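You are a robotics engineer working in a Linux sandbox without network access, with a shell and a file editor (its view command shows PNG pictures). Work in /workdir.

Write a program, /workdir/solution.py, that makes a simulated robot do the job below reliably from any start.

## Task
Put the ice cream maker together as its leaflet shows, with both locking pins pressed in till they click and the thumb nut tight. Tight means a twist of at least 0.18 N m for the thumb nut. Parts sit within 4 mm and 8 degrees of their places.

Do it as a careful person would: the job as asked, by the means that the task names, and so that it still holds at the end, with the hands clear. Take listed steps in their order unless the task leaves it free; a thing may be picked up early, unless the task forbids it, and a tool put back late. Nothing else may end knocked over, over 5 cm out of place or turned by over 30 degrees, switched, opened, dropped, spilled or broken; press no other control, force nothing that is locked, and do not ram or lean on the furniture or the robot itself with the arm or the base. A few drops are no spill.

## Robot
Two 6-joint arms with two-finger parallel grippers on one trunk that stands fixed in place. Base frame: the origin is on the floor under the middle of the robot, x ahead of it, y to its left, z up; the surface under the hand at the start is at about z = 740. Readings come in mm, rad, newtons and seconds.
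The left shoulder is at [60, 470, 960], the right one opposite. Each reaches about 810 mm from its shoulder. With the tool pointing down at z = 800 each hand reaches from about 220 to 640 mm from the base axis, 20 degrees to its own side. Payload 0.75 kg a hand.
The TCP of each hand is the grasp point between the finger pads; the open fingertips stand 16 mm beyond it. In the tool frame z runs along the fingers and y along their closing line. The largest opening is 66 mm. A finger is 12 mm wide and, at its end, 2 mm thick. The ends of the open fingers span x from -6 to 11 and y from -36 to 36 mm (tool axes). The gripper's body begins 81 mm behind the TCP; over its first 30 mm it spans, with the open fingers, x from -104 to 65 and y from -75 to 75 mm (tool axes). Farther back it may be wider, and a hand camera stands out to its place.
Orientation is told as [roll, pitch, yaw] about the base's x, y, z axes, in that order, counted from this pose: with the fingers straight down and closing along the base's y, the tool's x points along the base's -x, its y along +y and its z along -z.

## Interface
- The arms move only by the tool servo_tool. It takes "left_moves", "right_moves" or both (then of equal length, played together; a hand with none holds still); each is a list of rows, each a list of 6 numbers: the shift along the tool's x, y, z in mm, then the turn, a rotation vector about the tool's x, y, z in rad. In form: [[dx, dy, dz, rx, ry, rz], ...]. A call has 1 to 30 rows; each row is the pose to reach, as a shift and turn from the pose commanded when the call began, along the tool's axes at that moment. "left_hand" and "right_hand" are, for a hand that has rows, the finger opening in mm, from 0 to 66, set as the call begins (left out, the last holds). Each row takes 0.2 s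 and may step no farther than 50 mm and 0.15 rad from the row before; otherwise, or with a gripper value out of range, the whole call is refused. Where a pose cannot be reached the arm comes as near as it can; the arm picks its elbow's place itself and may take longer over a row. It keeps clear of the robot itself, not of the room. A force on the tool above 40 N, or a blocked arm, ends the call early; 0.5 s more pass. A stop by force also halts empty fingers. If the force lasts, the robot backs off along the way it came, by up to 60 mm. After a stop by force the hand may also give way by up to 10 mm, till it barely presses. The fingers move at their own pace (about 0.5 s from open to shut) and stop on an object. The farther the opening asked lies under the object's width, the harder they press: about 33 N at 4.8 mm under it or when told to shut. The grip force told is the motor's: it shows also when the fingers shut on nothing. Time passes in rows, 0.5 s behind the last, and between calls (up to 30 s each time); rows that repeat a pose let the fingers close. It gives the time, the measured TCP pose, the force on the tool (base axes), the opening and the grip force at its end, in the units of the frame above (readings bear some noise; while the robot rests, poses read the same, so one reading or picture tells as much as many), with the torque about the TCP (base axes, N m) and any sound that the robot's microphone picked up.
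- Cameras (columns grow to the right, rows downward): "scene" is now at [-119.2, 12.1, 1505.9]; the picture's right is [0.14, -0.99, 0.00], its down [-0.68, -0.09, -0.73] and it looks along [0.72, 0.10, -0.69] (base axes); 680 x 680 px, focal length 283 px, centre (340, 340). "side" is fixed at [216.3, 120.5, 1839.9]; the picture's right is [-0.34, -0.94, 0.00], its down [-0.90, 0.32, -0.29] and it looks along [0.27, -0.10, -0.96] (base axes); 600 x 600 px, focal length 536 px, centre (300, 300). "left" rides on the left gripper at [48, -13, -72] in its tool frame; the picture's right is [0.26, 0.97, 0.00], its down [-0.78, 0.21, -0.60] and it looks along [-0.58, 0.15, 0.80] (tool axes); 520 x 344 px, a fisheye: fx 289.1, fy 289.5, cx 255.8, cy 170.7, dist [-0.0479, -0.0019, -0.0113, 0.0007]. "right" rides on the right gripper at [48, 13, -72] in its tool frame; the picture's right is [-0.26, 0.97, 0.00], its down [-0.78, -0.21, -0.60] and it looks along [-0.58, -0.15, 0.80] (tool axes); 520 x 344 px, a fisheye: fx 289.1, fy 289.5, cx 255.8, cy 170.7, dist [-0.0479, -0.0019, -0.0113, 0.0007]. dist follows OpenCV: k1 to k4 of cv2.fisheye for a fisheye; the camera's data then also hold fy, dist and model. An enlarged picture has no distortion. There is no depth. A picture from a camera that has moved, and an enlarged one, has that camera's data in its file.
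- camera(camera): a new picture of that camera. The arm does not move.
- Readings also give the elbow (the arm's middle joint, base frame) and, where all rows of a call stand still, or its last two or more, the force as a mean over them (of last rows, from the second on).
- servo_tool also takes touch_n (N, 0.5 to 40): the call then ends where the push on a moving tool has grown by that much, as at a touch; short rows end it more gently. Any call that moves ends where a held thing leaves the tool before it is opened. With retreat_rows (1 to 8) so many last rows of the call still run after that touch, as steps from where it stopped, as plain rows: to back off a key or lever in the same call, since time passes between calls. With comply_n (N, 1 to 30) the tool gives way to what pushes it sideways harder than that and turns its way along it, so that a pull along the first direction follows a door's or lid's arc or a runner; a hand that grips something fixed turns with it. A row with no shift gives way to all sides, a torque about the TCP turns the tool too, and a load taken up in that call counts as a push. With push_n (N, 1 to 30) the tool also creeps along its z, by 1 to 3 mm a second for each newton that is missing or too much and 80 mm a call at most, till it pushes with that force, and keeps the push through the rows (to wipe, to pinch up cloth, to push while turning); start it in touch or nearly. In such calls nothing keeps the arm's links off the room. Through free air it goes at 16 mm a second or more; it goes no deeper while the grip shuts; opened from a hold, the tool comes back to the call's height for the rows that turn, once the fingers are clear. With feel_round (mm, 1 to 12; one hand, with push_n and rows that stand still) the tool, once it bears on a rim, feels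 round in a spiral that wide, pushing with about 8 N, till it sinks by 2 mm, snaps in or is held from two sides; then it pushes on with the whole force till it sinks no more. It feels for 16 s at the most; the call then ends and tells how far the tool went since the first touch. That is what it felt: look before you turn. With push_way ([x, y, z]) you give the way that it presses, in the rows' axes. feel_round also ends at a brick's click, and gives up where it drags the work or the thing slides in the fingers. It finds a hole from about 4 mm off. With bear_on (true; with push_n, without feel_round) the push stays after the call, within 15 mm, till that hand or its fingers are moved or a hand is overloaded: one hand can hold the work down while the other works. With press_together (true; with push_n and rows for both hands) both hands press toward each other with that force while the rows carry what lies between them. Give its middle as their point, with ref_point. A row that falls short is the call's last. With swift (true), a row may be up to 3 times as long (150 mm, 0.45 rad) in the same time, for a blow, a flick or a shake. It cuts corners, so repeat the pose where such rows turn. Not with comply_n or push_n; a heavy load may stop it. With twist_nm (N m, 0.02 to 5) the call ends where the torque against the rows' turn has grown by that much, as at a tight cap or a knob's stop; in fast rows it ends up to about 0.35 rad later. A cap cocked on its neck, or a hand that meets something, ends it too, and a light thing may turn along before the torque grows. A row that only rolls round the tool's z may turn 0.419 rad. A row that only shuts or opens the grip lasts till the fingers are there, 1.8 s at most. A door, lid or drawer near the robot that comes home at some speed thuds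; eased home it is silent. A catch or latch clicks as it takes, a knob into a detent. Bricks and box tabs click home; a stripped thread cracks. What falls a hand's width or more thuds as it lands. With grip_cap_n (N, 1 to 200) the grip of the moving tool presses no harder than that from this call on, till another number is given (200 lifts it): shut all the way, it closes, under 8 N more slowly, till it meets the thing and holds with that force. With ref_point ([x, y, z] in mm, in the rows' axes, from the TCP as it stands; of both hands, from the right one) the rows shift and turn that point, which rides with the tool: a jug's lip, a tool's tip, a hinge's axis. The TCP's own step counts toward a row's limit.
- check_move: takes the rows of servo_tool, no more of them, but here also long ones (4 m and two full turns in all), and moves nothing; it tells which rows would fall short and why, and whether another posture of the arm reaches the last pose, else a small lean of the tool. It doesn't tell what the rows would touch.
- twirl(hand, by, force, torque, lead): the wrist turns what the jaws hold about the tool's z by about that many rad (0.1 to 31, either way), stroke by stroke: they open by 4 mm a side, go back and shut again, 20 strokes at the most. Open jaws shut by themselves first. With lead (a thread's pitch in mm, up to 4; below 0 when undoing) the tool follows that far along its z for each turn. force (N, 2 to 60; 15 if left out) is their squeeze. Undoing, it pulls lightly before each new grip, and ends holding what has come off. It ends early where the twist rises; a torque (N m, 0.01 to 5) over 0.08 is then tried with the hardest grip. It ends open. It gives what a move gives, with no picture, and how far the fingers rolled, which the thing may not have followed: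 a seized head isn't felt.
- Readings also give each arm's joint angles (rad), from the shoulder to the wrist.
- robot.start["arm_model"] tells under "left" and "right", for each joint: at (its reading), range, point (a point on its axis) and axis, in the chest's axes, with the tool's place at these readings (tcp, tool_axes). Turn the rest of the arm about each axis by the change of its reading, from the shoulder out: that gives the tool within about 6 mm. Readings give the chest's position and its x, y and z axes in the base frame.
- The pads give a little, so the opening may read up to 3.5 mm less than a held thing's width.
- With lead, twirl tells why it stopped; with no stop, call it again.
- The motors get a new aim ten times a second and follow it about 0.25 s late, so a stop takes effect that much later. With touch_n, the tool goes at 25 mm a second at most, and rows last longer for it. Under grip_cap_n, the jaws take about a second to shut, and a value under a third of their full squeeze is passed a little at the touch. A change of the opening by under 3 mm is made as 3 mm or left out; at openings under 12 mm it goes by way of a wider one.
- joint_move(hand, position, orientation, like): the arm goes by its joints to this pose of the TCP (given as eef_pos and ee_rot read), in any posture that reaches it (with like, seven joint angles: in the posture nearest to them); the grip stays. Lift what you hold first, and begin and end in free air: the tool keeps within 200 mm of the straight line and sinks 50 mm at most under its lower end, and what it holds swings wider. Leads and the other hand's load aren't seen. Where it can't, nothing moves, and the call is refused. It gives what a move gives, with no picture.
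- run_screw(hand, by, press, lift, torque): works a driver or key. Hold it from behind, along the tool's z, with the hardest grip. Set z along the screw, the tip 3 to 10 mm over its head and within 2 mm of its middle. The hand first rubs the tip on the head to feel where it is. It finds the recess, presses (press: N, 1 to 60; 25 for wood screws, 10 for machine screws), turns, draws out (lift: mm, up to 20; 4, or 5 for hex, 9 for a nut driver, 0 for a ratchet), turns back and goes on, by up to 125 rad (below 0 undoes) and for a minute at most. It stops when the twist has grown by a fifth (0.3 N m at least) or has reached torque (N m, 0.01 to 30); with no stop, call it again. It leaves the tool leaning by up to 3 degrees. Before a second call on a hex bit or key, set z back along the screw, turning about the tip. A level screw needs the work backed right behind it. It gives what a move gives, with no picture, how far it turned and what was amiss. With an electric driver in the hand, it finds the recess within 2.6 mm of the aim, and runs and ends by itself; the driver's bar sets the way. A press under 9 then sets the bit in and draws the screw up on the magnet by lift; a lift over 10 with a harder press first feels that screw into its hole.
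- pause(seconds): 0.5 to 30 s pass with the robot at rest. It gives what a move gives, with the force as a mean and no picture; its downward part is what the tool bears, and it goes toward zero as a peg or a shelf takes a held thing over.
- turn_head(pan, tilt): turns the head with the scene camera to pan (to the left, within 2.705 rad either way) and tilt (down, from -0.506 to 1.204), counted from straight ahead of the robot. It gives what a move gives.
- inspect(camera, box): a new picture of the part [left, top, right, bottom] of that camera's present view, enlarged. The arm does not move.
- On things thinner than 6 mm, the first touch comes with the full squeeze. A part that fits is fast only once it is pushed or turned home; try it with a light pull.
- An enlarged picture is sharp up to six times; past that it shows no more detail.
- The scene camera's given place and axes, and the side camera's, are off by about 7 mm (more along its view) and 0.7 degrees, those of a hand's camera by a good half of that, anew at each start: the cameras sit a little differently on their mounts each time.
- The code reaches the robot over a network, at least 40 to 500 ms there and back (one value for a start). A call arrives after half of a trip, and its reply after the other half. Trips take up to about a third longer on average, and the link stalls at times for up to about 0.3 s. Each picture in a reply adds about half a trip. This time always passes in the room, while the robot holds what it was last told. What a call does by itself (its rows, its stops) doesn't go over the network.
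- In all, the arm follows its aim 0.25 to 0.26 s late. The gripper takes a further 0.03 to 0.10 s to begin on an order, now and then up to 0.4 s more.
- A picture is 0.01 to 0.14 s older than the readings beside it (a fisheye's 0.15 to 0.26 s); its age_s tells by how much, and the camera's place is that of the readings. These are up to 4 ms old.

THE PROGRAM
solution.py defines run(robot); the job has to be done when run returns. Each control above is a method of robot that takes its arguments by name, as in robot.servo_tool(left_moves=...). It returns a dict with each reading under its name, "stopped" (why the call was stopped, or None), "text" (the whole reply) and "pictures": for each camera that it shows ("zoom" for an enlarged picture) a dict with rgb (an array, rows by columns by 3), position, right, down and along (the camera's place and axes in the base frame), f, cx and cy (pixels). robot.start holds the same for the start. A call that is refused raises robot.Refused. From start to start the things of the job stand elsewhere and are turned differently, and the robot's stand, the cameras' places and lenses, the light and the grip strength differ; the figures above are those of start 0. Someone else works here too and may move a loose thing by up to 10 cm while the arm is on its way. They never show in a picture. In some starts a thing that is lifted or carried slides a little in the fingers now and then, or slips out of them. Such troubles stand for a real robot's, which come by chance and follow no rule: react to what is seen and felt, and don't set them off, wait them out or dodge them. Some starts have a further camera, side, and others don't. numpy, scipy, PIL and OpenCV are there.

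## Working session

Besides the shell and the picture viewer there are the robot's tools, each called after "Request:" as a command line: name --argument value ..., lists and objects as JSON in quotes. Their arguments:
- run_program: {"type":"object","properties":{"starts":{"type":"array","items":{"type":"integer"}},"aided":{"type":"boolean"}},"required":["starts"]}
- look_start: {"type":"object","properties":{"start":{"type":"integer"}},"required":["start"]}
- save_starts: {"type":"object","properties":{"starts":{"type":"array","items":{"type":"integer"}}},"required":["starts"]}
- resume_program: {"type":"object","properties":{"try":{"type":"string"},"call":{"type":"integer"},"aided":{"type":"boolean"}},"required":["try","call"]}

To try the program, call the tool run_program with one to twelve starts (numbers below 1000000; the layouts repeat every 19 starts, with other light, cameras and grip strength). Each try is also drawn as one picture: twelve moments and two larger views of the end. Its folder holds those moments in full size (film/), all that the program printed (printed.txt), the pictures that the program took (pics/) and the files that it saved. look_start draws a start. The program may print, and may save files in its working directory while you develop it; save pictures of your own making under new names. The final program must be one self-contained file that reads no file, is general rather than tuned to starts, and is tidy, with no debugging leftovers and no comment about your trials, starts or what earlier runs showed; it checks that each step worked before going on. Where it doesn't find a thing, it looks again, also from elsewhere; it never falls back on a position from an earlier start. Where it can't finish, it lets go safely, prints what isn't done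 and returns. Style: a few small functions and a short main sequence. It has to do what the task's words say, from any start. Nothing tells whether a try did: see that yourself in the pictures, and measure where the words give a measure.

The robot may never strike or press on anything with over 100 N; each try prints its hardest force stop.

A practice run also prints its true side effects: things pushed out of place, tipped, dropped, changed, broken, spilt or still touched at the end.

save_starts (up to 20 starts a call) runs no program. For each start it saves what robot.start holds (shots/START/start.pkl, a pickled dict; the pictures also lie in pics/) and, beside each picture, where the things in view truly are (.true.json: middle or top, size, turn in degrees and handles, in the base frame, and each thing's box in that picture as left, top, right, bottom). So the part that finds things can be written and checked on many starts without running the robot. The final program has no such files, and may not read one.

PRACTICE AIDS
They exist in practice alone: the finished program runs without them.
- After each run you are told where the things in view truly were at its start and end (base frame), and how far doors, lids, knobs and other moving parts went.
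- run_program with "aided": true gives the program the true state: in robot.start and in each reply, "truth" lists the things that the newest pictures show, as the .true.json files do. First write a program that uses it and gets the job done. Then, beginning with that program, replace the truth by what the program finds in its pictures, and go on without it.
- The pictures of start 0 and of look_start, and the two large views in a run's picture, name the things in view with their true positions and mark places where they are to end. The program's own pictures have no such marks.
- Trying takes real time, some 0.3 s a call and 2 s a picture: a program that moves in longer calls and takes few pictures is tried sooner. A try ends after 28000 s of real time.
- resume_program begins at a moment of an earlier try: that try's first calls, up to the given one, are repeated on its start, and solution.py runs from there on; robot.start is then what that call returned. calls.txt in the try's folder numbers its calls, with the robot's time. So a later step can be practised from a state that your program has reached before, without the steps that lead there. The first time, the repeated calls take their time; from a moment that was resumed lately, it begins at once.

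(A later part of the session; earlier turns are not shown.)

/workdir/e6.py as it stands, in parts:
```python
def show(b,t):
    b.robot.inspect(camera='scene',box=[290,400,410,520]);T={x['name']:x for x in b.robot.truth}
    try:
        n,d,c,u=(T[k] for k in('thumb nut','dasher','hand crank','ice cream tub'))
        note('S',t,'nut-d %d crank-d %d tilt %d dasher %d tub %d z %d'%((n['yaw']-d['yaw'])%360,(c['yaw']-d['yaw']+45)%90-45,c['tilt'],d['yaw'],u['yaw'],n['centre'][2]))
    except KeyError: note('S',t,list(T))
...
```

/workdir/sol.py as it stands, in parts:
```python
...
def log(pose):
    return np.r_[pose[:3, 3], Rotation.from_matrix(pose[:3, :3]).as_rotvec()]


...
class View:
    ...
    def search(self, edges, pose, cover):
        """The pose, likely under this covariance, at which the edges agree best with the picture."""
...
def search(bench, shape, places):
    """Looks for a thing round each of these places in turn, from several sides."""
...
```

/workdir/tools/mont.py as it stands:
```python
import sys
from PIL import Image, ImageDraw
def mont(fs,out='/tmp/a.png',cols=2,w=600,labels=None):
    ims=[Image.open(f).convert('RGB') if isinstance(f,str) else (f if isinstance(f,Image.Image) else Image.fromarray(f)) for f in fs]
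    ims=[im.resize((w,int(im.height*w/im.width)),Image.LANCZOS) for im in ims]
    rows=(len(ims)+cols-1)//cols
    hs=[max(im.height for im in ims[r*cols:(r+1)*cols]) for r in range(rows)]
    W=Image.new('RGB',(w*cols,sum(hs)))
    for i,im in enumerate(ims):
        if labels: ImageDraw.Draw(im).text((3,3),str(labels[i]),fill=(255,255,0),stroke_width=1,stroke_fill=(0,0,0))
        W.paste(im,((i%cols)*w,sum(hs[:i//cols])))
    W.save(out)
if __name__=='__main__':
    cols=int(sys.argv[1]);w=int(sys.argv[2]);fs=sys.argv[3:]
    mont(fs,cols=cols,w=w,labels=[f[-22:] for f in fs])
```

View /tmp/a.png

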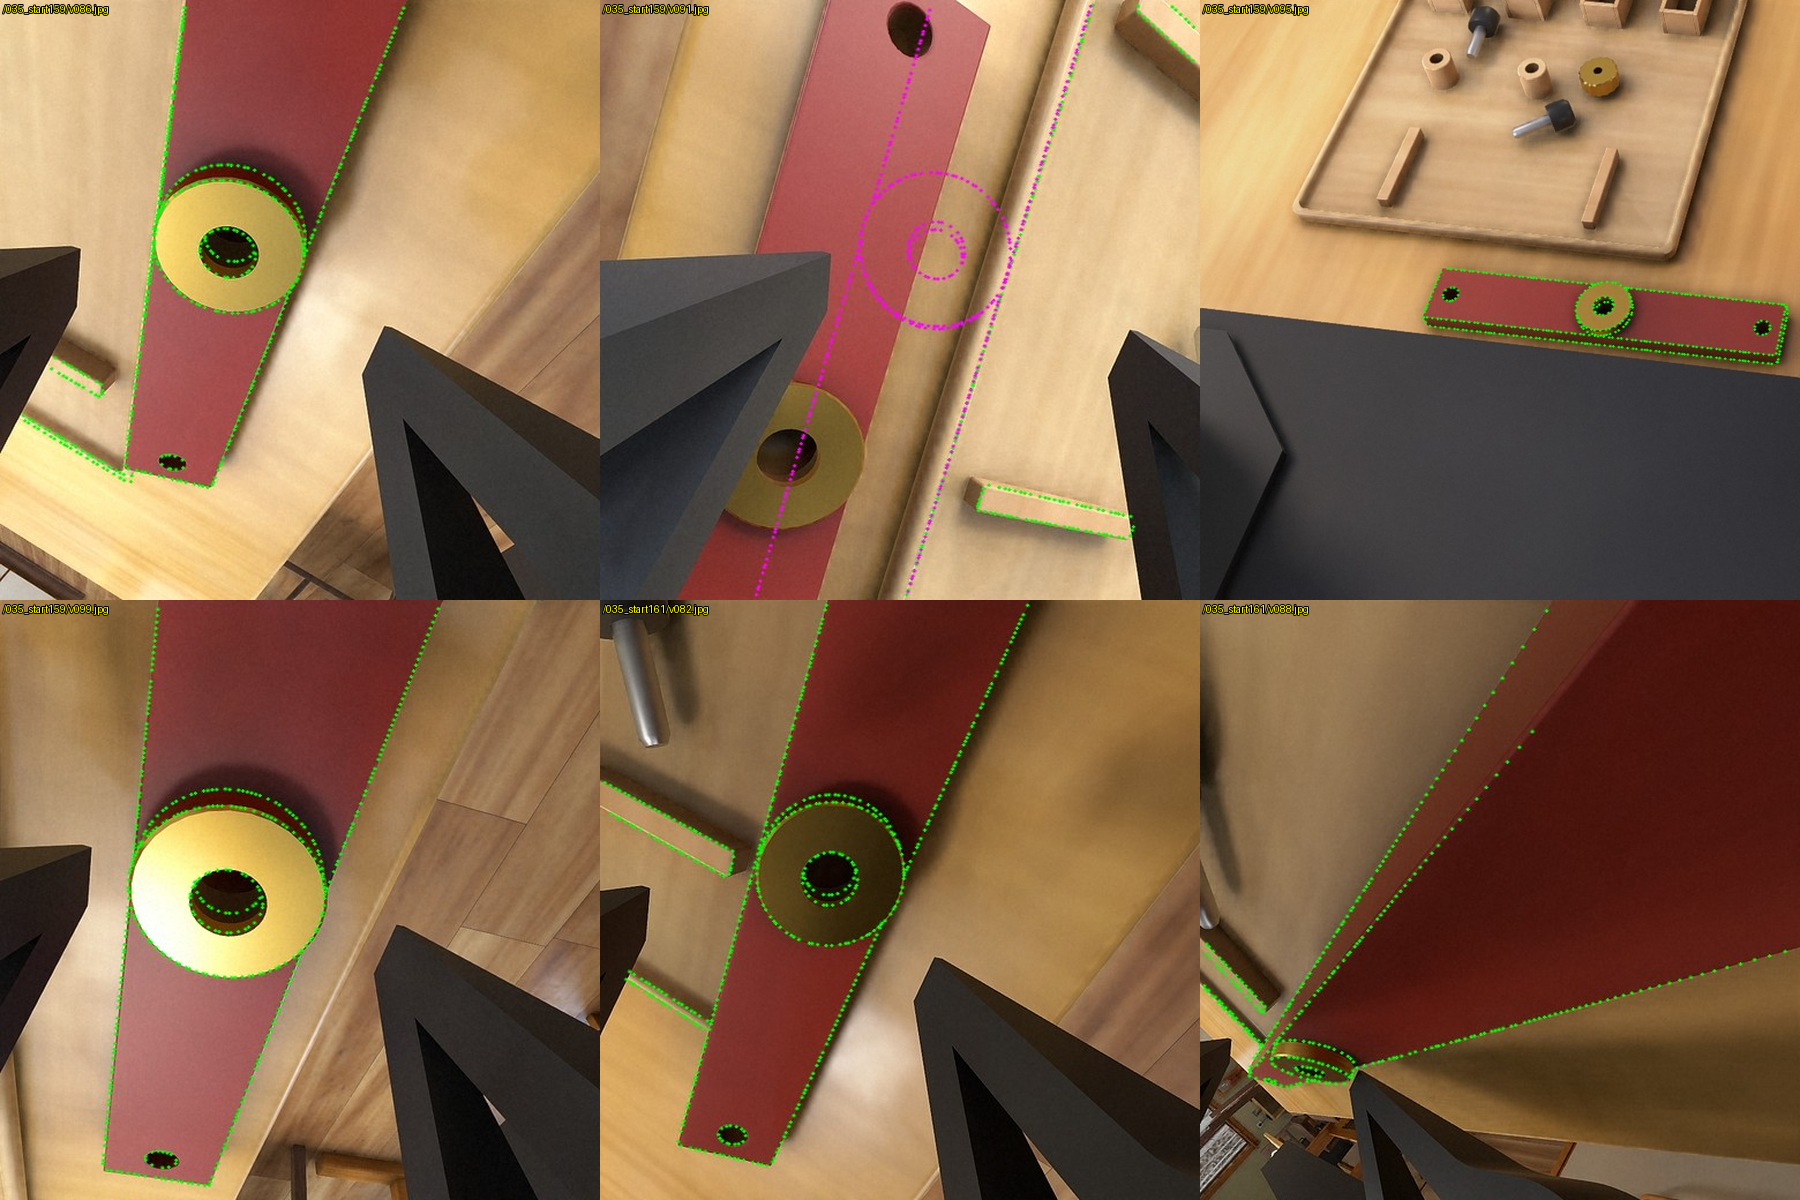

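View /workdir/runs/035_start159/film.png

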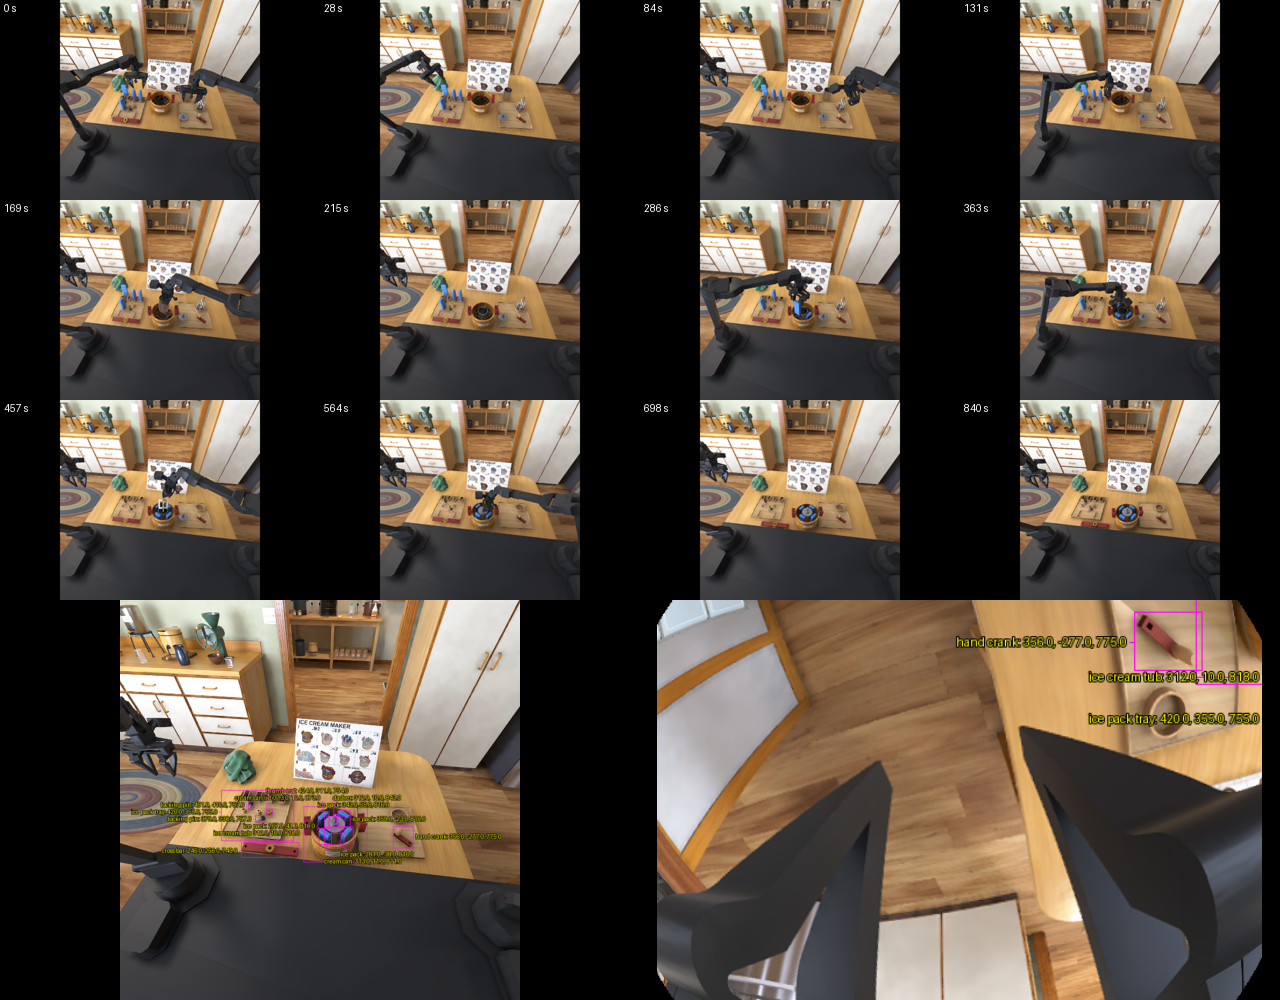

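```bash
cd /workdir && show(){ awk -v a=$2 -v b=$3 '{c=substr($1,2)+0} c>=a && c<=b' runs/035_start$1/log.txt | cut -c1-${4:-170}; }; show 160 290 400 | grep -v "  pic" | head -110
```

```text
[290 666 2436] LOOK cross bar [  0.2   0.1  56.8   0.9 -19.7  -2.6] base [-2.5  1.5 17.6  0.5  0.4  3.3] hand [ -1.6  -0.5 -17.3   1.8 -11.7  -0.1] TRUE ([322.0, -4.0, 95
[291 672 2459]   move left 11 [313.  -5. 935.] err [ -1.4  -0.1 -12.8] w 34.60
[293 672 2469] LOOK cross bar [-7.  -4.8 30.5 -0.8  1.7  0.7] base [-1.7  2.2 17.   0.8 -0.3  2.8] hand [ -1.6  -0.5 -17.4   2.  -11.6  -0.1] TRUE ([317.0, 2.0, 927.0], 8
[294 676 2487]   move left 3 [316.  -6. 939.] err [-0.2  1.2 -8.3] w 34.40
[295 678 2498]   move left 2 [315.  -6. 945.] err [-0.8  1.9 -1.5] w 34.60
[296 680 2509]   move left 2 [315.  -6. 945.] err [-0.8  1.8 -1.6] w 34.60
[297 682 2518]   move left 1 [315.  -5. 946.] err [-1.4  2.9 -1. ] w 34.40
[298 684 2527]   move left 2 [314.  -4. 945.] err [-1.8  3.5 -1.4] w 34.60
[298 684 2527] AIM cross bar (np.float64(44.692452534864174), 2) [-8.1 -5.2 41.8 -0.5  1.  -0.2]
[299 685 2537]   move left 1 [315.  -5. 945.] err [-1.7  4.4  3.7] w 34.40
[300 687 2548]   move left 1 [316.  -6. 945.] err [-1.5  4.1  6.5] w 34.40
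[300 687 2548] SINK cross bar (np.float64(36.692452534864174),) False [-6.5 -3.5 41.6 -0.1  0.5  0. ]
[301 689 2562]   move left 2 [317.  -6. 945.] err [-1.   3.5  7.1] w 34.40
[302 690 2573]   move left 1 [316.  -5. 945.] err [-2.1  4.   6.5] w 34.40
[303 693 2588]   move left 2 [316.  -6. 945.] err [-1.3  4.3  7.1] w 34.40
[304 695 2601]   move left 2 [317.  -6. 945.] err [-2.6  3.2  7. ] w 34.40
[305 696 2613]   move left 1 [316.  -6. 945.] err [-1.2  4.   6.7] w 34.40
[306 699 2625]   move left 2 [316.  -6. 946.] err [-2.1  3.6  7.3] w 34.40
[307 700 2636]   move left 1 [317.  -6. 946.] err [-1.8  2.5  6.7] w 34.40
[308 702 2647]   move left 1 [317.  -5. 945.] err [-0.5  4.5  7. ] w 34.40
[308 702 2647] RUB cross bar (np.float64(36.692452534864174), 1.2) False [-6.9 -2.6 41.8  0.   0.5  0.1]
[309 704 2659]   move left 2 [314.  -4. 946.] err [-1.8  3.2 -2.6] w 34.60
[311 704 2669] LOOK cross bar [-9.6 -5.1 41.7 -0.4  0.2  0. ] base [-1.4  1.5 17.   0.3  0.   2.5] hand [ -1.6  -0.4 -17.1   2.  -12.   -0. ] TRUE ([317.0, 3.0, 938.0], 8
[312 708 2688]   move left 2 [313.  -0. 945.] err [-1.9  5.  -0.5] w 34.60
[313 710 2701]   move left 2 [312.   0. 944.] err [-3.5  5.7 -0.9] w 34.60
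[314 712 2716]   move left 3 [313.  -1. 944.] err [-1.9  4.5 -1.3] w 34.60
[315 714 2730]   move left 2 [313.  -0. 944.] err [-2.5  5.3 -1.6] w 34.60
[316 717 2743]   move left 2 [312.   1. 942.] err [-3.   6.  -2.8] w 34.60
[316 717 2743] AIM cross bar (np.float64(44.692452534864174), 2) [-14.1  -8.7  39.3  -0.9   1.8  -0. ]
[317 718 2756]   move left 2 [313.   1. 939.] err [-3.5  8.4  1.4] w 34.60
[317 718 2756] SINK cross bar (np.float64(36.692452534864174),) True [-14.5  -8.3  35.9  -1.1   2.1   0.3]
[318 721 2773]   move left 3 [314.   2. 938.] err [-2.9  9.8  3.1] w 34.40
[319 723 2787]   move left 3 [314.   1. 937.] err [-2.9  9.6  2.7] w 34.40
[320 725 2801]   move left 3 [313.   2. 937.] err [-3.3 10.4  2.6] w 34.40
[321 728 2815]   move left 3 [313.   3. 937.] err [-3.5 11.1  2. ] w 34.60
[322 730 2828]   move left 3 [313.   3. 936.] err [-3.6 11.8  1.3] w 34.40
[322 730 2828] AIM cross bar (np.float64(33.09245253486418), 0.8) [-17.4  -8.3  33.1  -1.4   2.7   0.3]
[323 732 2844] TEXT servo_tool ["left joints allow a turn about the tool's z of: [2.443, -3.491]", 'stops so far: 1, the hardest at 40 N', 'stopped in row 6 (left hand): 
[323 732 2844] Trouble: the left arm stopped: stopped in row 6 (left hand): the force on the tool passed its limit at 40 N (the readings are from after the stop); the com
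[323 732 2844] TROUBLE in sink the left arm stopped: stopped in row 6 (left hand): the force on the tool passed its limit at 40 N (the readings are from after the stop); 
[323 732 2844] CHECKPOINT trouble_323 call 323
[324 734 2852] grip left 0 34.40 32.40 [8.4, -19.1, 9.5]
[325 736 2867]   move left 3 [303.  18. 940.] err [ -7.8   9.7 -24.4] w 34.40
[325 736 2867] plan left cross bar [301.  26. 925.] cost 206.75 w 34.40 44.40 pitch 12 q [-1.1  1.   0.4  0.1  2.1  0.6] [-0.7  0.6  1.8 -0.2  0.9 -0.6] 0.0s
[325 736 2867] PUT ASIDE cross bar
[326 739 2878]   move left 22 [295.  33. 930.] err [ -53.  -159.6  123.5] w 34.40
[328 751 2929]   move left 35 [294.  35. 922.] err [ -52.5 -157.   140.7] w 34.40
[330 757 2956]   move left 34 [ 221.   60. 1072.] err [-127.8 -132.8  154. ] w 34.40
[330 757 2956] SINK cross bar (-4, 4) False [-116.1 -119.8  311.2   10.6   26.1 -151.8]
[331 761 2968] TEXT servo_tool ['left hand out of reach, approached as far as the arm can: row 15 (row 15: joint 6 at its end (1 is at the shoulder); short by 11.0 mm and
[331 761 2968]   move left 1 [ 234.  113. 1173.] err [ 13.6  53.7 100.8] w 44.50
[334 774 3002]   move left 5 [ 236.  125. 1209.] err [12.1 11.6 -6.9] w 44.50
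[336 780 3018]   move left 23 [ 307.  235. 1138.] err [  10.  -331.    58.4] w 44.50
[341 784 3036] CHECKPOINT 7_341 call 341
[341 784 3037] plan left cross bar [342. 188. 746.] cost 1.59 w 34.80 50.80 pitch 8 q [-0.7  0.6  1.8 -0.1  0.9  2.5] [-1.   0.7  1.1 -0.1  1.3  0.6] 0.1s
[343 795 3061]   move left 31 [349. 187. 813.] err [ 1.7 -0.6 -1.6] w 50.50
[344 795 3064] Trouble: the cross bar is not where it was
[344 795 3064] CHECKPOINT trouble_344 call 344
[345 798 3071]   move left 1 [349. 189. 813.] err [-1.1  2.8  0.1] w 60.50
[346 800 3077]   move left 5 [355. 190. 858.] err [-1.   1.8 -4. ] w 60.50
[348 809 3097]   move left 31 [ 295.  559. 1082.] err [-4.4 -0.9  2.2] w 60.50
[353 811 3111] CHECKPOINT 7_353 call 353
[355 819 3126]   move left 15 [332. 197. 984.] err [ 0.3 -1.5 -1.4] w 65.50
[357 826 3147]   move left 24 [346. 208. 984.] err [-0.4  1.5 -1.2] w 65.50
[358 826 3156] detect cross bar 3 0.31 [284. 522. 756.] tilt 6 6.6s
[359 838 3181]   move left 12 [348. 203. 984.] err [ 0.7  0.4 -1.6] w 65.50
[360 838 3192] detect cross bar 4 0.30 [285. 519. 757.] tilt 11 8.6s
[361 852 3226]   move left 16 [ 297.  559. 1082.] err [-1.8 -0.6  1.6] w 65.50
[363 858 3240]   move left 15 [403. 215. 984.] err [-0.8 -0.1 -1.8] w 65.50
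[365 865 3260]   move left 24 [418. 221. 981.] err [ 1.1 -1.  -4.7] w 65.50
[366 865 3268] detect cross bar 3 0.33 [670.   8. 761.] tilt 20 5.8s
[367 875 3291]   move left 11 [407. 217. 987.] err [-0.4  0.6  0.9] w 65.50
[368 875 3302] detect cross bar 4 0.19 [ 401. -153.  752.] tilt 1 8.0s
[369 889 3334]   move left 16 [ 299.  560. 1082.] err [-1.2 -0.4  2.1] w 65.50
[371 894 3349]   move left 15 [272. 206. 987.] err [ 1.1 -1.3  0.3] w 65.50
[373 901 3365]   move left 22 [278. 218. 986.] err [ 0.4  1.2 -0.3] w 65.50
[374 901 3374] detect cross bar 3 0.42 [537.  15. 769.] tilt 80 6.6s
[375 912 3398]   move left 10 [279. 220. 986.] err [-0.9  0.2  0.1] w 65.50
[376 912 3410] detect cross bar 4 0.22 [357. -21. 792.] tilt 21 9.6s
[377 924 3436]   move left 15 [ 297.  559. 1082.] err [-2.5 -0.8  1.6] w 65.50
[379 929 3453]   move left 18 [502. 213. 980.] err [-0.4  0.1 -4.1] w 65.50
[381 937 3474]   move left 24 [518. 215. 975.] err [ 1.3 -2.1 -9.9] w 65.50
[382 937 3484] detect cross bar 3 0.27 [683.  37. 824.] tilt 39 7.2s
[383 948 3514]   move left 11 [509. 212. 986.] err [-0.3 -0.4  1.8] w 65.50
[384 948 3524] detect cross bar 4 0.09 [277.  81. 756.] tilt 91 7.6s
[385 962 3557]   move left 19 [ 299.  558. 1084.] err [-0.3 -1.4  4.8] w 65.50
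[387 968 3573]   move left 16 [415. 362. 985.] err [ 0.5  0.4 -0.7] w 65.50
[389 975 3594]   move left 26 [409. 389. 984.] err [-0.1 -0.4 -2. ] w 65.50
[390 975 3603] detect cross bar 3 0.12 [542.  75. 767.] tilt 11 5.7s
[391 986 3628]   move left 11 [408. 373. 986.] err [-0.9  0.4 -0.1] w 65.50
[392 986 3638] detect cross bar 4 0.24 [422.  57. 753.] tilt 3 7.8s
[393 998 3666]   move left 9 [ 298.  559. 1081.] err [-1.4 -1.   1.2] w 65.50
[395 1005 3686]   move left 24 [392.  68. 981.] err [ 2.4  0.9 -1.5] w 65.50
[397 1012 3705]   move left 22 [405.  55. 975.] err [  1.8   1.2 -10. ] w 65.50
[398 1012 3715] detect cross bar 3 0.59 [674. -98. 755.] tilt 20 7.5s
[398 1012 3716] plan right cross bar [677. -96. 746.] cost 209.55 w 34.80 42.80 pitch 0 q [ 0.6  1.4  0.2 -0.2  1.3 -0.9] [ 1.1  0.7  1.1  0.   1.4 -0.4] 0.1s
[398 1012 3716] plan right cross bar [677. -96. 746.] cost 209.51 w 34.80 42.80 pitch 0 q [ 0.6  1.4  0.2 -0.2  1.3  2.2] [ 0.5  0.5  1.9 -0.   0.7  2. ] 0.1s
[398 1012 3716] Trouble: the cross bar is out of reach
[398 1012 3716] CHECKPOINT trouble_398 call 398
[399 1027 3751]   move left 25 [ 297.  558. 1083.] err [-3.4 -2.   3.6] w 65.50
```

```bash
cd /workdir && show(){ awk -v a=$2 -v b=$3 '{c=substr($1,2)+0} c>=a && c<=b' runs/035_start$1/log.txt | sed 's/np.float64//g; s/\([0-9]\.[0-9]\)[0-9]\{3,\}/\1/g; s/  */ /g' | cut -c1-${4:-190}; }; echo 155; show 155 400 640 | grep -E "LOOK|SINK|RUB|Trouble|plan.*pin|SEATED" | sed 's/base \[[^]]*\]//; s/locking //' | head -70
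```

```text
155
[401 843 3183] plan left pin [415. 323. 756.] cost 3.79 w 20.40 30.40 pitch 70 q [-0.6 0.4 2.2 0.7 0.5 -1.7] [-0.6 0.8 1.2 -1.3 1.3 -1.1] 4.8s
[413 874 3284] LOOK pin [ 2.1 1. 47.8 -0.7 -2.9 -0.6]  hand [ 27. -0.5 -21.5 17.5 -70.8 -26.9] TRUE ([418.0, 2.0, 940.0], 54.0, 3) est-true [-5.7 -
[416 879 3310] LOOK pin [-0.7 0.6 31.3 -0.6 1.4 -0.3]  hand [ 27.1 -0.4 -22.4 17.5 -69.6 -26.7] TRUE ([418.0, 1.0, 924.0], 54.0, 1) est-true [-6.6 
[424 894 3402] SINK pin (22.7,) True [ 0.2 0.7 22.1 -0.2 -0.1 0. ]
[430 902 3466] SINK pin (10.7,) False [-0.7 -1.6 11.8 -0.6 0.1 0.2]
[438 914 3545] RUB pin (10.7, 1.2) False [ 0.5 0.4 12.1 -1.1 0.3 0.4]
[441 916 3566] LOOK pin [-0.2 -1.3 18.4 -0.4 -2. -0.8]  hand [ 26.7 -1.2 -20.7 16.9 -71.7 -27.3] TRUE ([418.0, 3.0, 911.0], 55.0, 1) est-true 
[447 928 3644] SINK pin (10.7,) False [ 0.7 -1.2 13.6 -0.6 0.1 0.2]
[455 939 3719] RUB pin (10.7, 2) False [ 1.5 -0.1 11.2 -0.7 0.5 1.2]
[458 941 3738] LOOK pin [-2.6 0.2 18.6 0.2 3.2 -0.2]  hand [ 26.7 -0.1 -22.7 17.6 -68.7 -26.5] TRUE ([417.0, 5.0, 912.0], 56.0, 2) est-true [-
[463 952 3800] SINK pin (10.7,) False [-0.6 -0.9 11.8 -0.3 0.3 0. ]
[471 963 3869] RUB pin (10.7, 2.8) False [ 0.4 -0.2 11.4 -0.5 0.4 0.6]
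[474 965 3887] LOOK pin [ 0.6 0.1 20.4 -0.5 -2.2 -0.6]  hand [ 26.7 -0.9 -21.1 16.9 -71. -27.1] TRUE ([417.0, 7.0, 913.0], 56.0, 1) est-true [
[479 974 3941] SINK pin (10.7,) False [ 0.4 -1. 12.6 -0.7 0.1 0.2]
[487 986 4002] RUB pin (10.7, 3.6) False [-1.2 -1.4 15.6 -0.2 0.2 -0. ]
[490 987 4020] LOOK pin [ 1.3 0.4 21.5 1.5 -3.3 -0.8]  hand [ 27.2 -1. -18.8 17.6 -74.8 -26.9] TRUE ([417.0, 9.0, 914.0], 56.0, 4) est-true [-
[497 1000 4096] SINK pin (10.7,) False [ 0.9 -1.4 12.2 -0.6 0.3 0.3]
[505 1012 4170] RUB pin (10.7, 2.4) False [ 0.2 -1. 12.6 -0.6 0.2 0.8]
[505 1012 4170] Trouble: the pin does not go in
[507 1016 4190] plan left pin [411. 3. 944.] cost 1.09 w 19.40 29.40 pitch 76 q [-0.6 0.7 1.3 -1.4 1.3 -1.2] [-0.6 0.4 2.2 0.5 0.5 -1.5] 0.1s
[517 1035 4255] SINK pin (-4, 4) False [ 2.7 -1. -2. 0.4 -0.3 0.5]
[525 1046 4295] plan left pin [414. 325. 756.] cost 3.76 w 20.40 30.40 pitch 70 q [-0.6 0.4 2.2 0.7 0.5 -1.7] [-0.6 0.8 1.3 -1.3 1.2 -1.1] 7.2s
[527 1059 4330] plan left pin [419. 328. 748.] cost 3.33 w 20.40 30.40 pitch 70 q [-0.5 0.4 2.1 0.1 0.6 -1.1] [-0.6 0.8 1.3 -1.3 1.2 -1.1] 6.6s
[538 1085 4413] LOOK pin [ 0.4 1.6 46. 0.7 -3. -0.7]  hand [ 27.5 0. -21. 18.3 -71.3 -26.7] TRUE ([416.0, 10.0, 939.0], 59.0, 4) est-true [-6.1 -6.
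[541 1090 4438] LOOK pin [ 0.8 0.1 30.4 -0.5 0.8 -0.1]  hand [ 27.4 0.1 -21.8 18.3 -70.3 -26.7] TRUE ([418.0, 11.0, 923.0], 59.0, 2) est-true [-5.9
[547 1101 4501] SINK pin (22.7,) True [ 0.4 0.3 20.7 0.2 0. 0.3]
[552 1108 4544] SINK pin (10.7,) False [-0.9 -1.2 11.2 -0.6 0.2 0.4]
[560 1120 4604] RUB pin (10.7, 1.2) False [-0.2 -0.3 12.2 -0.6 0.2 -0. ]
[563 1122 4622] LOOK pin [-0.7 -0.5 18.1 -0.5 1.5 -0.5]  hand [ 27.1 0.1 -22.8 17.9 -68.7 -26.8] TRUE ([418.0, 12.0, 911.0], 60.0, 1) est-true
[570 1135 4689] SINK pin (10.7,) False [-1. -1.3 13.6 -0.5 0.3 0. ]
[578 1147 4779] RUB pin (10.7, 2) False [-0.7 0.6 13.5 -0.8 -0.1 -0. ]
[581 1148 4797] LOOK pin [ 0.8 0.7 22.6 -0.8 -2.8 -0.7]  hand [ 26.6 -1.2 -20.6 16.8 -71.4 -27.7] TRUE ([416.0, 13.0, 915.0], 60.0, 1) est-tru
[589 1162 4887] SINK pin (10.7,) False [ 0.6 -1.5 11.7 -0.6 0.1 0.1]
[597 1174 4961] RUB pin (10.7, 2.8) False [ 1.2 -0.4 12.4 -0.5 0.1 0.9]
[600 1176 4983] LOOK pin [-0.4 -0.3 18.3 1.2 0. -0.6]  hand [ 27. -0.5 -20.3 17.7 -71.8 -27.1] TRUE ([417.0, 13.0, 911.0], 60.0, 3) est-true [-
[604 1184 5035] SINK pin (10.7,) False [ 0.4 -0.7 12.6 -0.6 -0.1 -0.1]
[612 1196 5112] RUB pin (10.7, 3.6) False [-0. -1.8 13.7 0. -0.1 0.4]
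[615 1197 5132] LOOK pin [-0.8 0.8 17.8 0.6 1.3 -0.3]  hand [ 27.4 0.3 -21.4 18.7 -70.9 -26.3] TRUE ([417.0, 16.0, 911.0], 61.0, 2) est-true [-
[622 1209 5214] SINK pin (10.7,) False [-0.7 -1.1 14.6 -0.7 0.1 0.1]
[630 1221 5287] RUB pin (10.7, 2.4) False [ 0.2 -0.1 11.4 -0.5 0.4 0.2]
[630 1221 5287] Trouble: the pin does not go in
[632 1225 5309] plan left pin [410. 10. 942.] cost 1.09 w 19.40 29.40 pitch 73 q [-0.6 0.6 1.4 -1.4 1.2 -1.2] [-0.6 0.4 2.2 0.6 0.5 -1.6] 0.1s
```

```bash
cd /workdir && cat > tools/sh.sh <<'EOF'
show(){ awk -v a=$2 -v b=$3 '{c=substr($1,2)+0} c>=a && c<=b' /workdir/runs/*_start$1/log.txt | sed 's/np.float64//g; s/\([0-9]\.[0-9]\)[0-9]\{3,\}/\1/g; s/  */ /g; s/^\[\([0-9]*\) [0-9]* [0-9]*\]/\1/' | cut -c1-${4:-220}; }
EOF
cat > /tmp/pins.py <<'EOF'
import sys,re,glob
for d in sorted(glob.glob('runs/%s_start*'%sys.argv[1])):
    out=[]
    for l in open(d+'/log.txt'):
        l=l.replace('np.float64','')
        m=re.search(r'(SINK|RUB) locking pin \((.*?)\) (True|False) \[(.*?)\]',l)
        if m:
            e=float(m.group(2).strip('(,').split(',')[0].strip('()'));h=float(m.group(4).split()[2])
            if e>20: out.append(('b' if m.group(1)=='SINK' else 'br')+'%.0f'%h)
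            elif e>5: out.append(('s' if m.group(1)=='SINK' else 'r')+'%.1f'%h)
            elif abs(h)<20 and out and out[-1][0] in 'sr': out.append('end%.1f'%h)
        m=re.search(r'LOOK locking pin \[(.*?)\].*hand  TRUE \(\[(.*?)\].*est-true \[(.*?)\]',l)
        if m: out.append('FREE(h%.1f true%.0f)'%(float(m.group(1).split()[2]),float(m.group(2).split(',')[2])))
        if 'Trouble:' in l and 'pin' in l: out.append('TROUBLE\n     ')
        if 'snap' in l: out.append('click\n     ')
    print(d[-3:],' '.join(out))
EOF
python3 /tmp/pins.py 035
```

```text
153 b22 s12.9 r9.9 end7.4 FREE(h7.1 true901) FREE(h7.2 true901) click
      b21 s9.9 end7.2 FREE(h8.4 true902) FREE(h8.9 true902) click
     
154 b21 s11.3 r9.1 end8.7 FREE(h7.8 true900) FREE(h7.2 true900) click
      b21 s14.4 r14.7 s14.7 r14.5 s17.8 r14.7 s19.8 r12.4 s9.6 end6.7 FREE(h5.3 true900) FREE(h4.6 true900) click
     
155 b22 s10.8 r8.9 end7.9 FREE(h10.8 true905) FREE(h11.3 true905) click
      b22 s11.8 r12.1 s13.6 r11.2 s11.8 r11.4 s12.6 r15.6 s12.2 r12.6 TROUBLE
      b21 s11.2 r12.2 s13.6 r13.5 s11.7 r12.4 s12.6 r13.7 s14.6 r11.4 TROUBLE
      b22 s12.1 r12.3 s13.2 r12.1 s13.4 r12.9 s12.7 r13.5 s15.3 r11.4 TROUBLE
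      b21 s14.3 r11.4 s13.7 r11.4 s11.7 r10.5 end10.3 FREE(h12.4 true905) FREE(h12.4 true905) click
     
157 b27 br27 b27 br27 b22 s14.6 r14.5 s14.6 r14.6 s14.9 r14.7 s14.8 r12.7 s14.6 r14.8 TROUBLE
      b19 s10.6 end7.3 FREE(h6.0 true899) FREE(h5.2 true899) click
      b22 s11.0 r11.3 s11.2 r11.2 s14.7 r14.9 s12.0 r11.4 s12.4 r13.6 TROUBLE
      TROUBLE
      b23 br20 s10.4 end8.2 FREE(h9.8 true904) FREE(h9.8 true904) click
     
158 b21 s10.0 end9.1 FREE(h9.5 true904) FREE(h10.4 true904) click
      b17 s10.7 end10.2 FREE(h10.9 true904) FREE(h10.9 true904) click
     
159 
160 
161 b19 s10.5 end10.0 FREE(h11.2 true905) FREE(h12.0 true905) click
      b21 s9.9 end6.1 FREE(h6.1 true900) FREE(h6.4 true900) click
     
162 b22 s10.0 end7.4 FREE(h7.8 true901) FREE(h7.5 true901) click
      b20 s10.2 end9.4 FREE(h10.3 true904) FREE(h9.8 true904) click
     
164 b21 s11.0 r10.7 end10.0 FREE(h9.4 true903) FREE(h9.5 true903) click
      b19 s15.1 r15.6 s11.7 r8.4 end7.5 FREE(h6.3 true900) FREE(h6.4 true900) click
     
165 b22 s10.3 end9.9 FREE(h12.1 true905) FREE(h11.4 true905) click
      b20 s9.3 end8.2 FREE(h8.1 true903) FREE(h7.4 true903) click
     
166 b22 s12.3 r10.6 end8.7 FREE(h8.1 true901) FREE(h7.8 true901) click
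      b27 br19 s15.3 r15.0 s14.8 r15.2 s14.5 r11.6 TROUBLE
      b27 br22 s14.9 r15.1 s14.9 r14.9 s14.8 r15.1 s15.7 r11.7 s16.6 r17.1 TROUBLE
      b26 br26 b26 br26 b26 br22 s14.2 r14.4 s18.4 r14.1 s14.0 r14.3 s26.4 r9.5 end5.6 FREE(h5.7 true900) FREE(h6.3 true900) click
     
```

```bash
cd /workdir && . tools/sh.sh; show 166 400 600 | grep -E "LOOK|SINK|RUB|Trouble|SEATED|pic.*(pin|bar)" | sed 's/locking //' | cut -c1-175 | head -75
```

```text
406 SINK pin (22.7,) False [-0. 1.1 27.3 0.8 -0.1 -0.2]
413 RUB pin (22.7, 1.2) True [-2.8 0.3 18.6 0.3 -0.2 -0.1]
422 SINK pin (10.7,) False [-0. 0.9 15.3 0.4 -0.7 0.1]
430 RUB pin (10.7, 1.2) False [-0.4 0.6 15. 0.9 -0.2 0.2]
433 pic 111 left f529 pin 0.64 [ 0. 0.1 0.1 0.4 -0. 0. ]
433 LOOK pin [ 0.4 -0.2 17.4 0.3 0. 0.2] base [420.5 6.4 739.7 0. 0.3 108.7] hand [ 25.8 -0.1 -29.4 -47. -46.7 80.4] TRUE ([442.0, -85.0, 911.0], 171.0, 3) est-true [10.6 -3.3
436 SINK pin (10.7,) False [-0.1 1.1 14.8 0.6 -0.4 -0.1]
444 RUB pin (10.7, 2) False [-1.6 -2. 15.2 0.7 -0.3 -0.1]
447 pic 113 left f531 pin 0.52 [-0. 0.4 -0.3 0.1 0. 0. ]
447 LOOK pin [ 1. -0.6 22.2 0.1 -0.4 -0.2] base [419.6 6. 739.7 0. 0.3 108.7] hand [ 25.8 -0.1 -30. -47. -46.6 80.4] TRUE ([441.0, -86.0, 917.0], 171.0, 1) est-true [10.2 -3. 
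454 SINK pin (10.7,) False [ 1. 1.3 14.5 0.4 0.1 -0.1]
462 RUB pin (10.7, 2.8) False [-1.4 -0.9 11.6 0.7 -0.2 0.1]
465 pic 115 left f533 pin 0.48 [-0. -0. 0. 0. -0. 0.]
465 Trouble: the pin is not where it should be
478 SINK pin (-4, 4) False [ 2.1 -0.7 -1.6 -0.5 -0. -0.5]
488 pic 120 left f762 pin 0.70 [ 4.5 0.9 -0.3 2.5 -0.5 -0. ]
490 pic 121 left f1004 pin 0.74 [-0.2 -0.2 0.4 0.3 0. 0. ]
500 pic 122 left f518 cross bar 0.90 [ 0.7 -0.5 -0. 0. 0.1 0.1]
500 pic 122 left f518 pin 0.63 [-0.6 -0.5 -0.5 -0.4 0.9 -0. ]
500 LOOK pin [-2.5 -5.8 42.6 -1. 1. -0.2] base [ -0.8 0.6 148.1 -0.5 0.2 180. ] hand [ 26.2 -0.3 -26. -47.5 -46.7 80.6] TRUE ([437.0, -83.0, 935.0], -159.0, 4) est-true [ 9.7 
503 pic 124 left f514 cross bar 0.90 [-0.5 -0.2 0.3 -0. -0.3 0. ]
503 pic 124 left f514 pin 0.65 [-0. 0.1 0. 0.2 0. 0. ]
503 LOOK pin [ 1.3 -0.4 30.3 -0.3 0.3 0.1] base [ -0.4 0.8 148.2 -0.1 0.2 180. ] hand [ 26.1 -0.3 -26.1 -47.4 -46.5 80.6] TRUE ([441.0, -87.0, 924.0], -158.0, 3) est-true [ 9.
509 SINK pin (22.7,) False [ 2.1 2. 27.1 0.8 -0.3 -0.1]
516 RUB pin (22.7, 1.2) True [-2.9 -0.3 22. 0.2 -0.2 -0.1]
522 SINK pin (10.7,) False [ 1.2 1.4 14.9 0.6 -0. -0.2]
530 RUB pin (10.7, 1.2) False [-1.5 -0.4 15.1 0.2 -0.4 0.1]
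533 pic 126 left f514 pin 0.63 [ 0. 0.3 0.1 1.1 -0.1 0. ]
533 LOOK pin [-0.4 0.3 19.8 1.2 -0.1 0. ] base [419.3 6.2 739.7 0. 0.3 108.7] hand [ 25.7 -0.3 -26.7 -46.5 -45.7 81. ] TRUE ([442.0, -85.0, 913.0], -158.0, 2) est-true [ 9.8 -
537 SINK pin (10.7,) False [-0.6 1.8 14.9 0.3 -0.1 0.1]
545 RUB pin (10.7, 2) False [-2.2 -0.2 14.9 0.7 -0.4 -0.1]
548 pic 128 left f516 pin 0.57 [-0. 0.3 0.3 1.8 -0.1 0. ]
548 LOOK pin [-0.1 -0.2 20.6 1.7 0. 0.6] base [419.2 6.3 739.7 0. 0.3 108.5] hand [ 24.9 -0.3 -27.3 -45.1 -44.4 81.6] TRUE ([441.0, -85.0, 914.0], -158.0, 1) est-true [ 9.6 -2
552 SINK pin (10.7,) False [ 0. 1.9 14.8 0.6 -0.1 -0.1]
560 RUB pin (10.7, 2.8) False [-2. -0.1 15.1 0.7 -0.4 0.2]
563 pic 130 left f518 pin 0.61 [ 0. 0.4 0.2 1.9 -0. 0. ]
563 LOOK pin [ 0.4 0.4 16.9 1.7 0.4 0.1] base [419. 7. 739.7 0. 0.3 108.4] hand [ 24.1 -0.3 -28. -43.7 -43. 82.1] TRUE ([441.0, -84.0, 909.0], -158.0, 1) est-true [ 9.6 -4. 2.
566 SINK pin (10.7,) False [ 0.6 3. 15.7 0.6 -0.3 -0.1]
574 RUB pin (10.7, 3.6) False [-1. -0.4 11.7 0.4 -0.2 0.2]
577 pic 132 left f521 pin 0.68 [ 0.2 1.1 2. 8. -1.7 0. ]
577 LOOK pin [ 1. 3.7 25.4 8.1 -1.7 0.3] base [418.9 6.7 739.7 0. 0.3 108.2] hand [ 20.1 0.6 -30.1 -36.4 -38.1 85. ] TRUE ([443.0, -86.0, 917.0], -158.0, 4) est-true [ 8.2 -2.
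584 SINK pin (10.7,) False [-1.3 1.3 16.6 0.5 0.3 -0.2]
592 RUB pin (10.7, 2.4) False [-1.6 -0.8 17.1 0.9 -0.4 0. ]
592 Trouble: the pin does not go in
```

```bash
cd /workdir && . tools/sh.sh; show 154 560 668 | grep -E "LOOK|SINK|RUB|AIM|Trouble|SEATED|plan|SIGHT|detect|move" | sed 's/thumb //' | cut -c1-200 | head -90
```

```text
560 move right 1 [314. -1. 953.] err [-0.7 -0.8 0.9] w 19.30
561 move right 1 [315. 1. 951.] err [ 0.3 0.5 -0.2] w 19.30
561 AIM crank (25.6, 1.2) [-0.4 0.4 25.4 0.2 0.2 -0.1]
562 move right 1 [314. -0. 949.] err [-0.6 -0.4 0.8] w 19.30
563 move right 1 [314. -1. 946.] err [-0.6 -0.7 0.9] w 19.30
564 move right 1 [314. -0. 945.] err [-0.2 -0.4 2.2] w 19.30
565 move right 1 [314. -1. 941.] err [-0.3 -0.7 1.6] w 19.30
565 SINK crank (17.6,) True [ 0.8 -0.4 15. 0.1 -0.1 0. ]
566 move right 1 [315. -0. 943.] err [-0.1 -0.3 3. ] w 19.30
567 move right 1 [314. -1. 939.] err [-0.5 -1.1 -0.6] w 19.30
568 move right 1 [314. -0. 940.] err [-0.1 -0.2 0.2] w 19.30
568 AIM crank (14, 0.5) [ 0.3 -0.2 14.2 0. -0.2 -0. ]
569 move right 1 [314. 0. 936.] err [-0.2 0. -0.7] w 19.30
570 move right 1 [314. 1. 933.] err [-0.6 0.7 -1.3] w 19.30
571 move right 1 [314. -0. 930.] err [-0.8 -0.3 -1. ] w 19.30
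571 SINK crank (6,) True [ 0.3 -1. 4.1 -0.2 -0.1 0.2]
572 move right 1 [314. -0. 929.] err [-0.4 -0.2 1.8] w 19.30
573 move right 1 [314. 1. 926.] err [-0.1 0.7 1.7] w 19.30
574 move right 1 [314. 1. 926.] err [-0.3 0.6 4.7] w 19.30
574 SINK crank (-4, 4) False [-0.7 -0.2 -0.2 0.2 0.3 0.2]
575 move right 1 [314. 1. 926.] err [-0.1 0. 0.1] w 29.30
576 move right 5 [312. 1. 975.] err [-1.4 0.6 -1. ] w 29.30
578 LOOK crank [-1.2 0.2 1.7 0.7 6.5 0.1] base [ 1.2 0.7 17.7 0.6 -0. -178.9] hand TRUE ([319.0, -26.0, 933.0], -81.0, 7) est-true [-1.5 0.3 1.1]
578 SEATED crank [-1.2 0.2 1.7 0.7 6.5 0.1]
578 plan left nut [398. 250. 745.] cost 1.17 w 26.40 40.40 pitch 8 q [-0.6 0.6 1.8 0.1 0.8 -2.5] [-1.1 0.6 1.2 -0. 1.3 0.4] 1.3s
580 move right 27 [ 299. -558. 1083.] err [1. 0.9 2.7] w 29.30
581 move left 20 [397. 248. 813.] err [-1.8 0.2 -3.1] w 40.40
582 SIGHT nut tilt 5 TRUE ([398.0, 252.0, 754.0], 171.0, 0) est-true [ 0.7 -1. -0.8]
583 move left 3 [400. 251. 787.] err [ 0.2 -0.2 -0.7] w 40.40
584 SIGHT nut tilt 4 TRUE ([398.0, 252.0, 754.0], 171.0, 0) est-true [ 0.4 -0.2 -1.2]
585 move left 4 [399. 253. 765.] err [ 0.3 0.3 -0.4] w 40.40
587 move left 5 [398. 255. 811.] err [-0.9 1.3 -5.2] w 25.80
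589 move left 30 [ 312. 4. 1000.] err [0.3 0.1 0.5] w 25.80
591 LOOK nut [ 0.1 -4.1 58.9 -2.3 -0.9 -1.1] base [ 1.2 1.1 17.4 0.5 0.6 -177.6] hand [ -2.3 0.4 -22.2 0.7 5.7 45. ] TRUE ([312.0, 5.0, 989.0], -15.0, 3) est-true [-0.3 -3. -3.3]
592 move left 6 [312. 6. 958.] err [-0.6 0.9 1.5] w 25.80
594 LOOK nut [-0.1 -1.2 16.6 -0.4 -0.1 -0.4] base [ 1.2 1. 17.5 0.6 0.6 -177.6] hand [ -2.2 0.3 -22.3 0.5 5.6 45.1] TRUE ([312.0, 8.0, 948.0], -14.0, 1) est-true [ 0.9 -3.7 -4.5]
595 move left 1 [313. 6. 956.] err [0.6 0.7 1.6] w 25.70
596 move left 1 [313. 5. 955.] err [0.2 0.3 0.2] w 25.70
596 AIM nut (14, 0.5) [-0.1 0.4 14.2 0. 0. 0. ]
597 move left 1 [312. 6. 951.] err [-0.4 1.2 -1.4] w 25.70
598 move left 1 [313. 6. 948.] err [ 0.3 0.6 -0.8] w 25.70
599 move left 1 [313. 4. 947.] err [ 0.1 -0.9 0.8] w 25.70
599 SINK nut (6.5,) True [ 0.7 -0.8 6.1 -0.1 -0.4 -0.1]
600 move left 1 [313. 3. 947.] err [ 0.5 -1.5 2.9] w 25.60
601 move left 1 [313. 3. 947.] err [ 0.8 -1.9 5.9] w 25.60
601 SINK nut (-4, 4) False [ 1.9 -1.3 6.1 -0.3 -0.7 0.1]
602 move left 1 [314. 3. 946.] err [ 0.2 0.4 -0.7] w 35.60
603 move left 5 [312. 8. 985.] err [ 0.5 0.2 -10.5] w 35.60
605 LOOK nut [-9. 4.3 -1. -2.1 -4.1 0.5] base [ 1.4 1.1 17.3 0.5 0.6 -177.7] hand TRUE ([252.0, 0.0, 762.0], 89.0, 0) est-true [ 56.4 14.7 163.8]
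605 Trouble: the nut does not sit in its place
606 move left 26 [ 297. 559. 1085.] err [-2.9 -0.8 4.3] w 35.60
611 plan left nut [309. 14. 917.] cost 1.06 w 26.40 40.40 pitch 8 q [-1.1 0.5 1.4 0. 1.1 -0.2] [-1.1 0.6 1.2 -0.1 1.3 0.4] 1.1s
612 move left 25 [303. 24. 982.] err [ 0.8 -0.4 -5.6] w 40.60
613 Trouble: the nut is not where it was
614 move left 25 [ 299. 560. 1083.] err [-1.4 -0.3 3.1] w 40.60
621 move left 25 [301. 38. 979.] err [-1. -0. -5.2] w 65.60
623 move left 20 [302. 23. 982.] err [ 0.8 -0.1 -4. ] w 65.60
624 detect nut 3 0.79 [250. -0. 753.] tilt 8 4.7s
624 plan right nut [248. -1. 739.] cost 81.21 w 26.40 40.40 pitch 16 q [ 1.2 0.8 1.5 -0.2 0.8 -2.1] [ 1.1 0.5 1.3 -0.2 1.1 -2.5] 14.3s
624 plan right nut [248. -1. 739.] cost 81.17 w 26.40 40.40 pitch 16 q [ 1.2 0.8 1.5 -0.2 0.8 -2.1] [ 0.6 0.7 1.7 -0.2 1.1 -0.5] 15.4s
625 move left 25 [ 298. 560. 1086.] err [-2.4 -0.2 5.7] w 65.60
628 Trouble: the right arm stopped: stopped in row 2 (right hand): the force on the tool passed its limit at 40 N (the readings are from after the stop); the commanded pose is now the measured one
630 move right 1 [243. 6. 873.] err [-0.5 -1. 1.1] w 43.10
631 move right 5 [234. -1. 924.] err [ 0. -0.9 2.3] w 49.80
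634 move right 58 [ 301. -561. 1085.] err [ 1.2 -1.2 5.3] w 49.80
638 plan right nut [248. -0. 739.] cost 81.49 w 26.40 40.40 pitch 16 q [ 1.2 0.8 1.5 -0.2 0.9 -2.1] [ 1.1 0.5 1.3 -0.2 1.1 -2.5] 16.2s
638 plan right nut [248. -0. 739.] cost 81.44 w 26.40 40.40 pitch 16 q [ 1.2 0.8 1.5 -0.2 0.9 -2.1] [ 0.6 0.7 1.7 -0.2 1.1 -0.5] 16.1s
641 Trouble: the right arm stopped: stopped in row 2 (right hand): the force on the tool passed its limit at 43 N (the readings are from after the stop); the commanded pose is now the measured one
643 move right 1 [242. 8. 873.] err [-1.5 -2.8 0.4] w 42.80
644 move right 5 [231. -1. 926.] err [-1.7 -3. 4.6] w 50.20
647 move right 58 [ 302. -563. 1088.] err [ 1.6 -3.4 7.6] w 50.20
651 plan left nut [248. 0. 739.] cost 81.57 w 26.40 40.40 pitch 32 q [-1.3 1.1 0.9 0.3 1.5 -2.3] [-1.3 0.5 1.4 0.6 1.1 -1.4] 21.4s
651 plan left nut [248. 0. 739.] cost 81.51 w 26.40 40.40 pitch 32 q [-1.3 1.1 0.9 0.3 1.5 -2.3] [-0.8 0.7 1.7 0.6 1. -2.3] 21.4s
653 Trouble: the left arm stopped: stopped in row 4 (left hand): the force on the tool passed its limit at 40 N (the readings are from after the stop); the commanded pose is now the measured one
654 move left 1 [229. -25. 870.] err [-2.6 3.9 1.5] w 50.80
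655 move left 5 [215. -37. 927.] err [-1.3 3.5 12.3] w 50.90
657 move left 31 [186. -33. 948.] err [-108. -579.5 -131.6] w 50.90
662 plan left nut [248. 0. 739.] cost 75.72 w 26.40 40.40 pitch 8 q [-1.2 0.7 1.5 -0. 0.8 2.3] [-1.1 0.6 1.1 0.1 1.3 2.5] 21.3s
662 plan left nut [248. 0. 739.] cost 75.28 w 26.40 40.40 pitch 8 q [-1.2 0.7 1.5 -0. 0.8 2.3] [-0.6 0.6 1.7 0.2 0.9 1.1] 16.0s
664 Trouble: the left arm stopped: stopped in row 27 (left hand): the force on the tool passed its limit at 49 N (the readings are from after the stop); the commanded pose is now the measured one
665 move left 1 [247. 11. 899.] err [-1.5 2.8 0.6] w 50.20
666 move left 5 [245. 22. 953.] err [0.2 3.3 4.9] w 50.20
668 move left 54 [ 300. 564. 1086.] err [0.4 3.8 5.7] w 50.20
```

```bash
cd /workdir && . tools/sh.sh; show 154 581 605 | grep -E "pic|grip" | cut -c1-120; cd runs/035_start154; n=$(grep -E "^\[591 .*pic" log.txt | head -1 | awk '{print $5}'); echo $n; python3 ../../tools/mont.py 3 600 $(for k in -1 0 1 2 3 4; do printf "v%03d.jpg " $((n+k)); done)
```

```text
582 pic 134 left f770 tray 0.97 [-0.4 3.6 -0.4 0. -0. 0.1]
582 pic 134 left f770 thumb nut 0.57 [-1. -1.2 -0.6 2.1 -0.3 0. ]
584 pic 135 left f1051 thumb nut 0.60 [ 0.8 -0.8 -0.4 -1.2 -0.2 -0. ]
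586 grip left 0 25.80 33.00 [-3.6, 2.1, 0.4]
591 pic 136 left f474 tub 0.68 [ 0.7 0.3 -0.1 -0.1 -0. -0.3]
591 pic 136 left f474 dasher 0.70 [-0.1 0.4 -0.2 -0.5 -0. 1.3]
591 pic 136 left f474 thumb nut 0.61 [ 0.3 -0.7 -1.6 -2.9 -0.6 -0. ]
591 pic 137 scene f1684 tub 0.77 [-0.2 0. 0. -0. -0. 0.1]
594 pic 138 left f470 tub 0.64 [ 1. 0.7 0.7 -0. 0. 0.5]
594 pic 138 left f470 thumb nut 0.61 [ 0. -0.1 -0. -0.2 -0. -0. ]
594 pic 139 scene f1684 tub 0.83 [-0.7 -0.5 0. 0. -0. -0.2]
605 pic 140 left f614 tub 0.62 [-0.3 -0.6 0. -0. 0.1 -0.5]
605 pic 140 left f614 thumb nut 0.62 [-11.7 6.1 -7.1 -1.8 -3.4 0.3]
605 pic 141 scene f1684 tub 0.82 [-0.2 0.2 -0. -0. -0. 0.1]
605 pic 141 scene f1684 thumb nut 0.28 [ 0. 0. -0. 0. 0. 0.]
136
```

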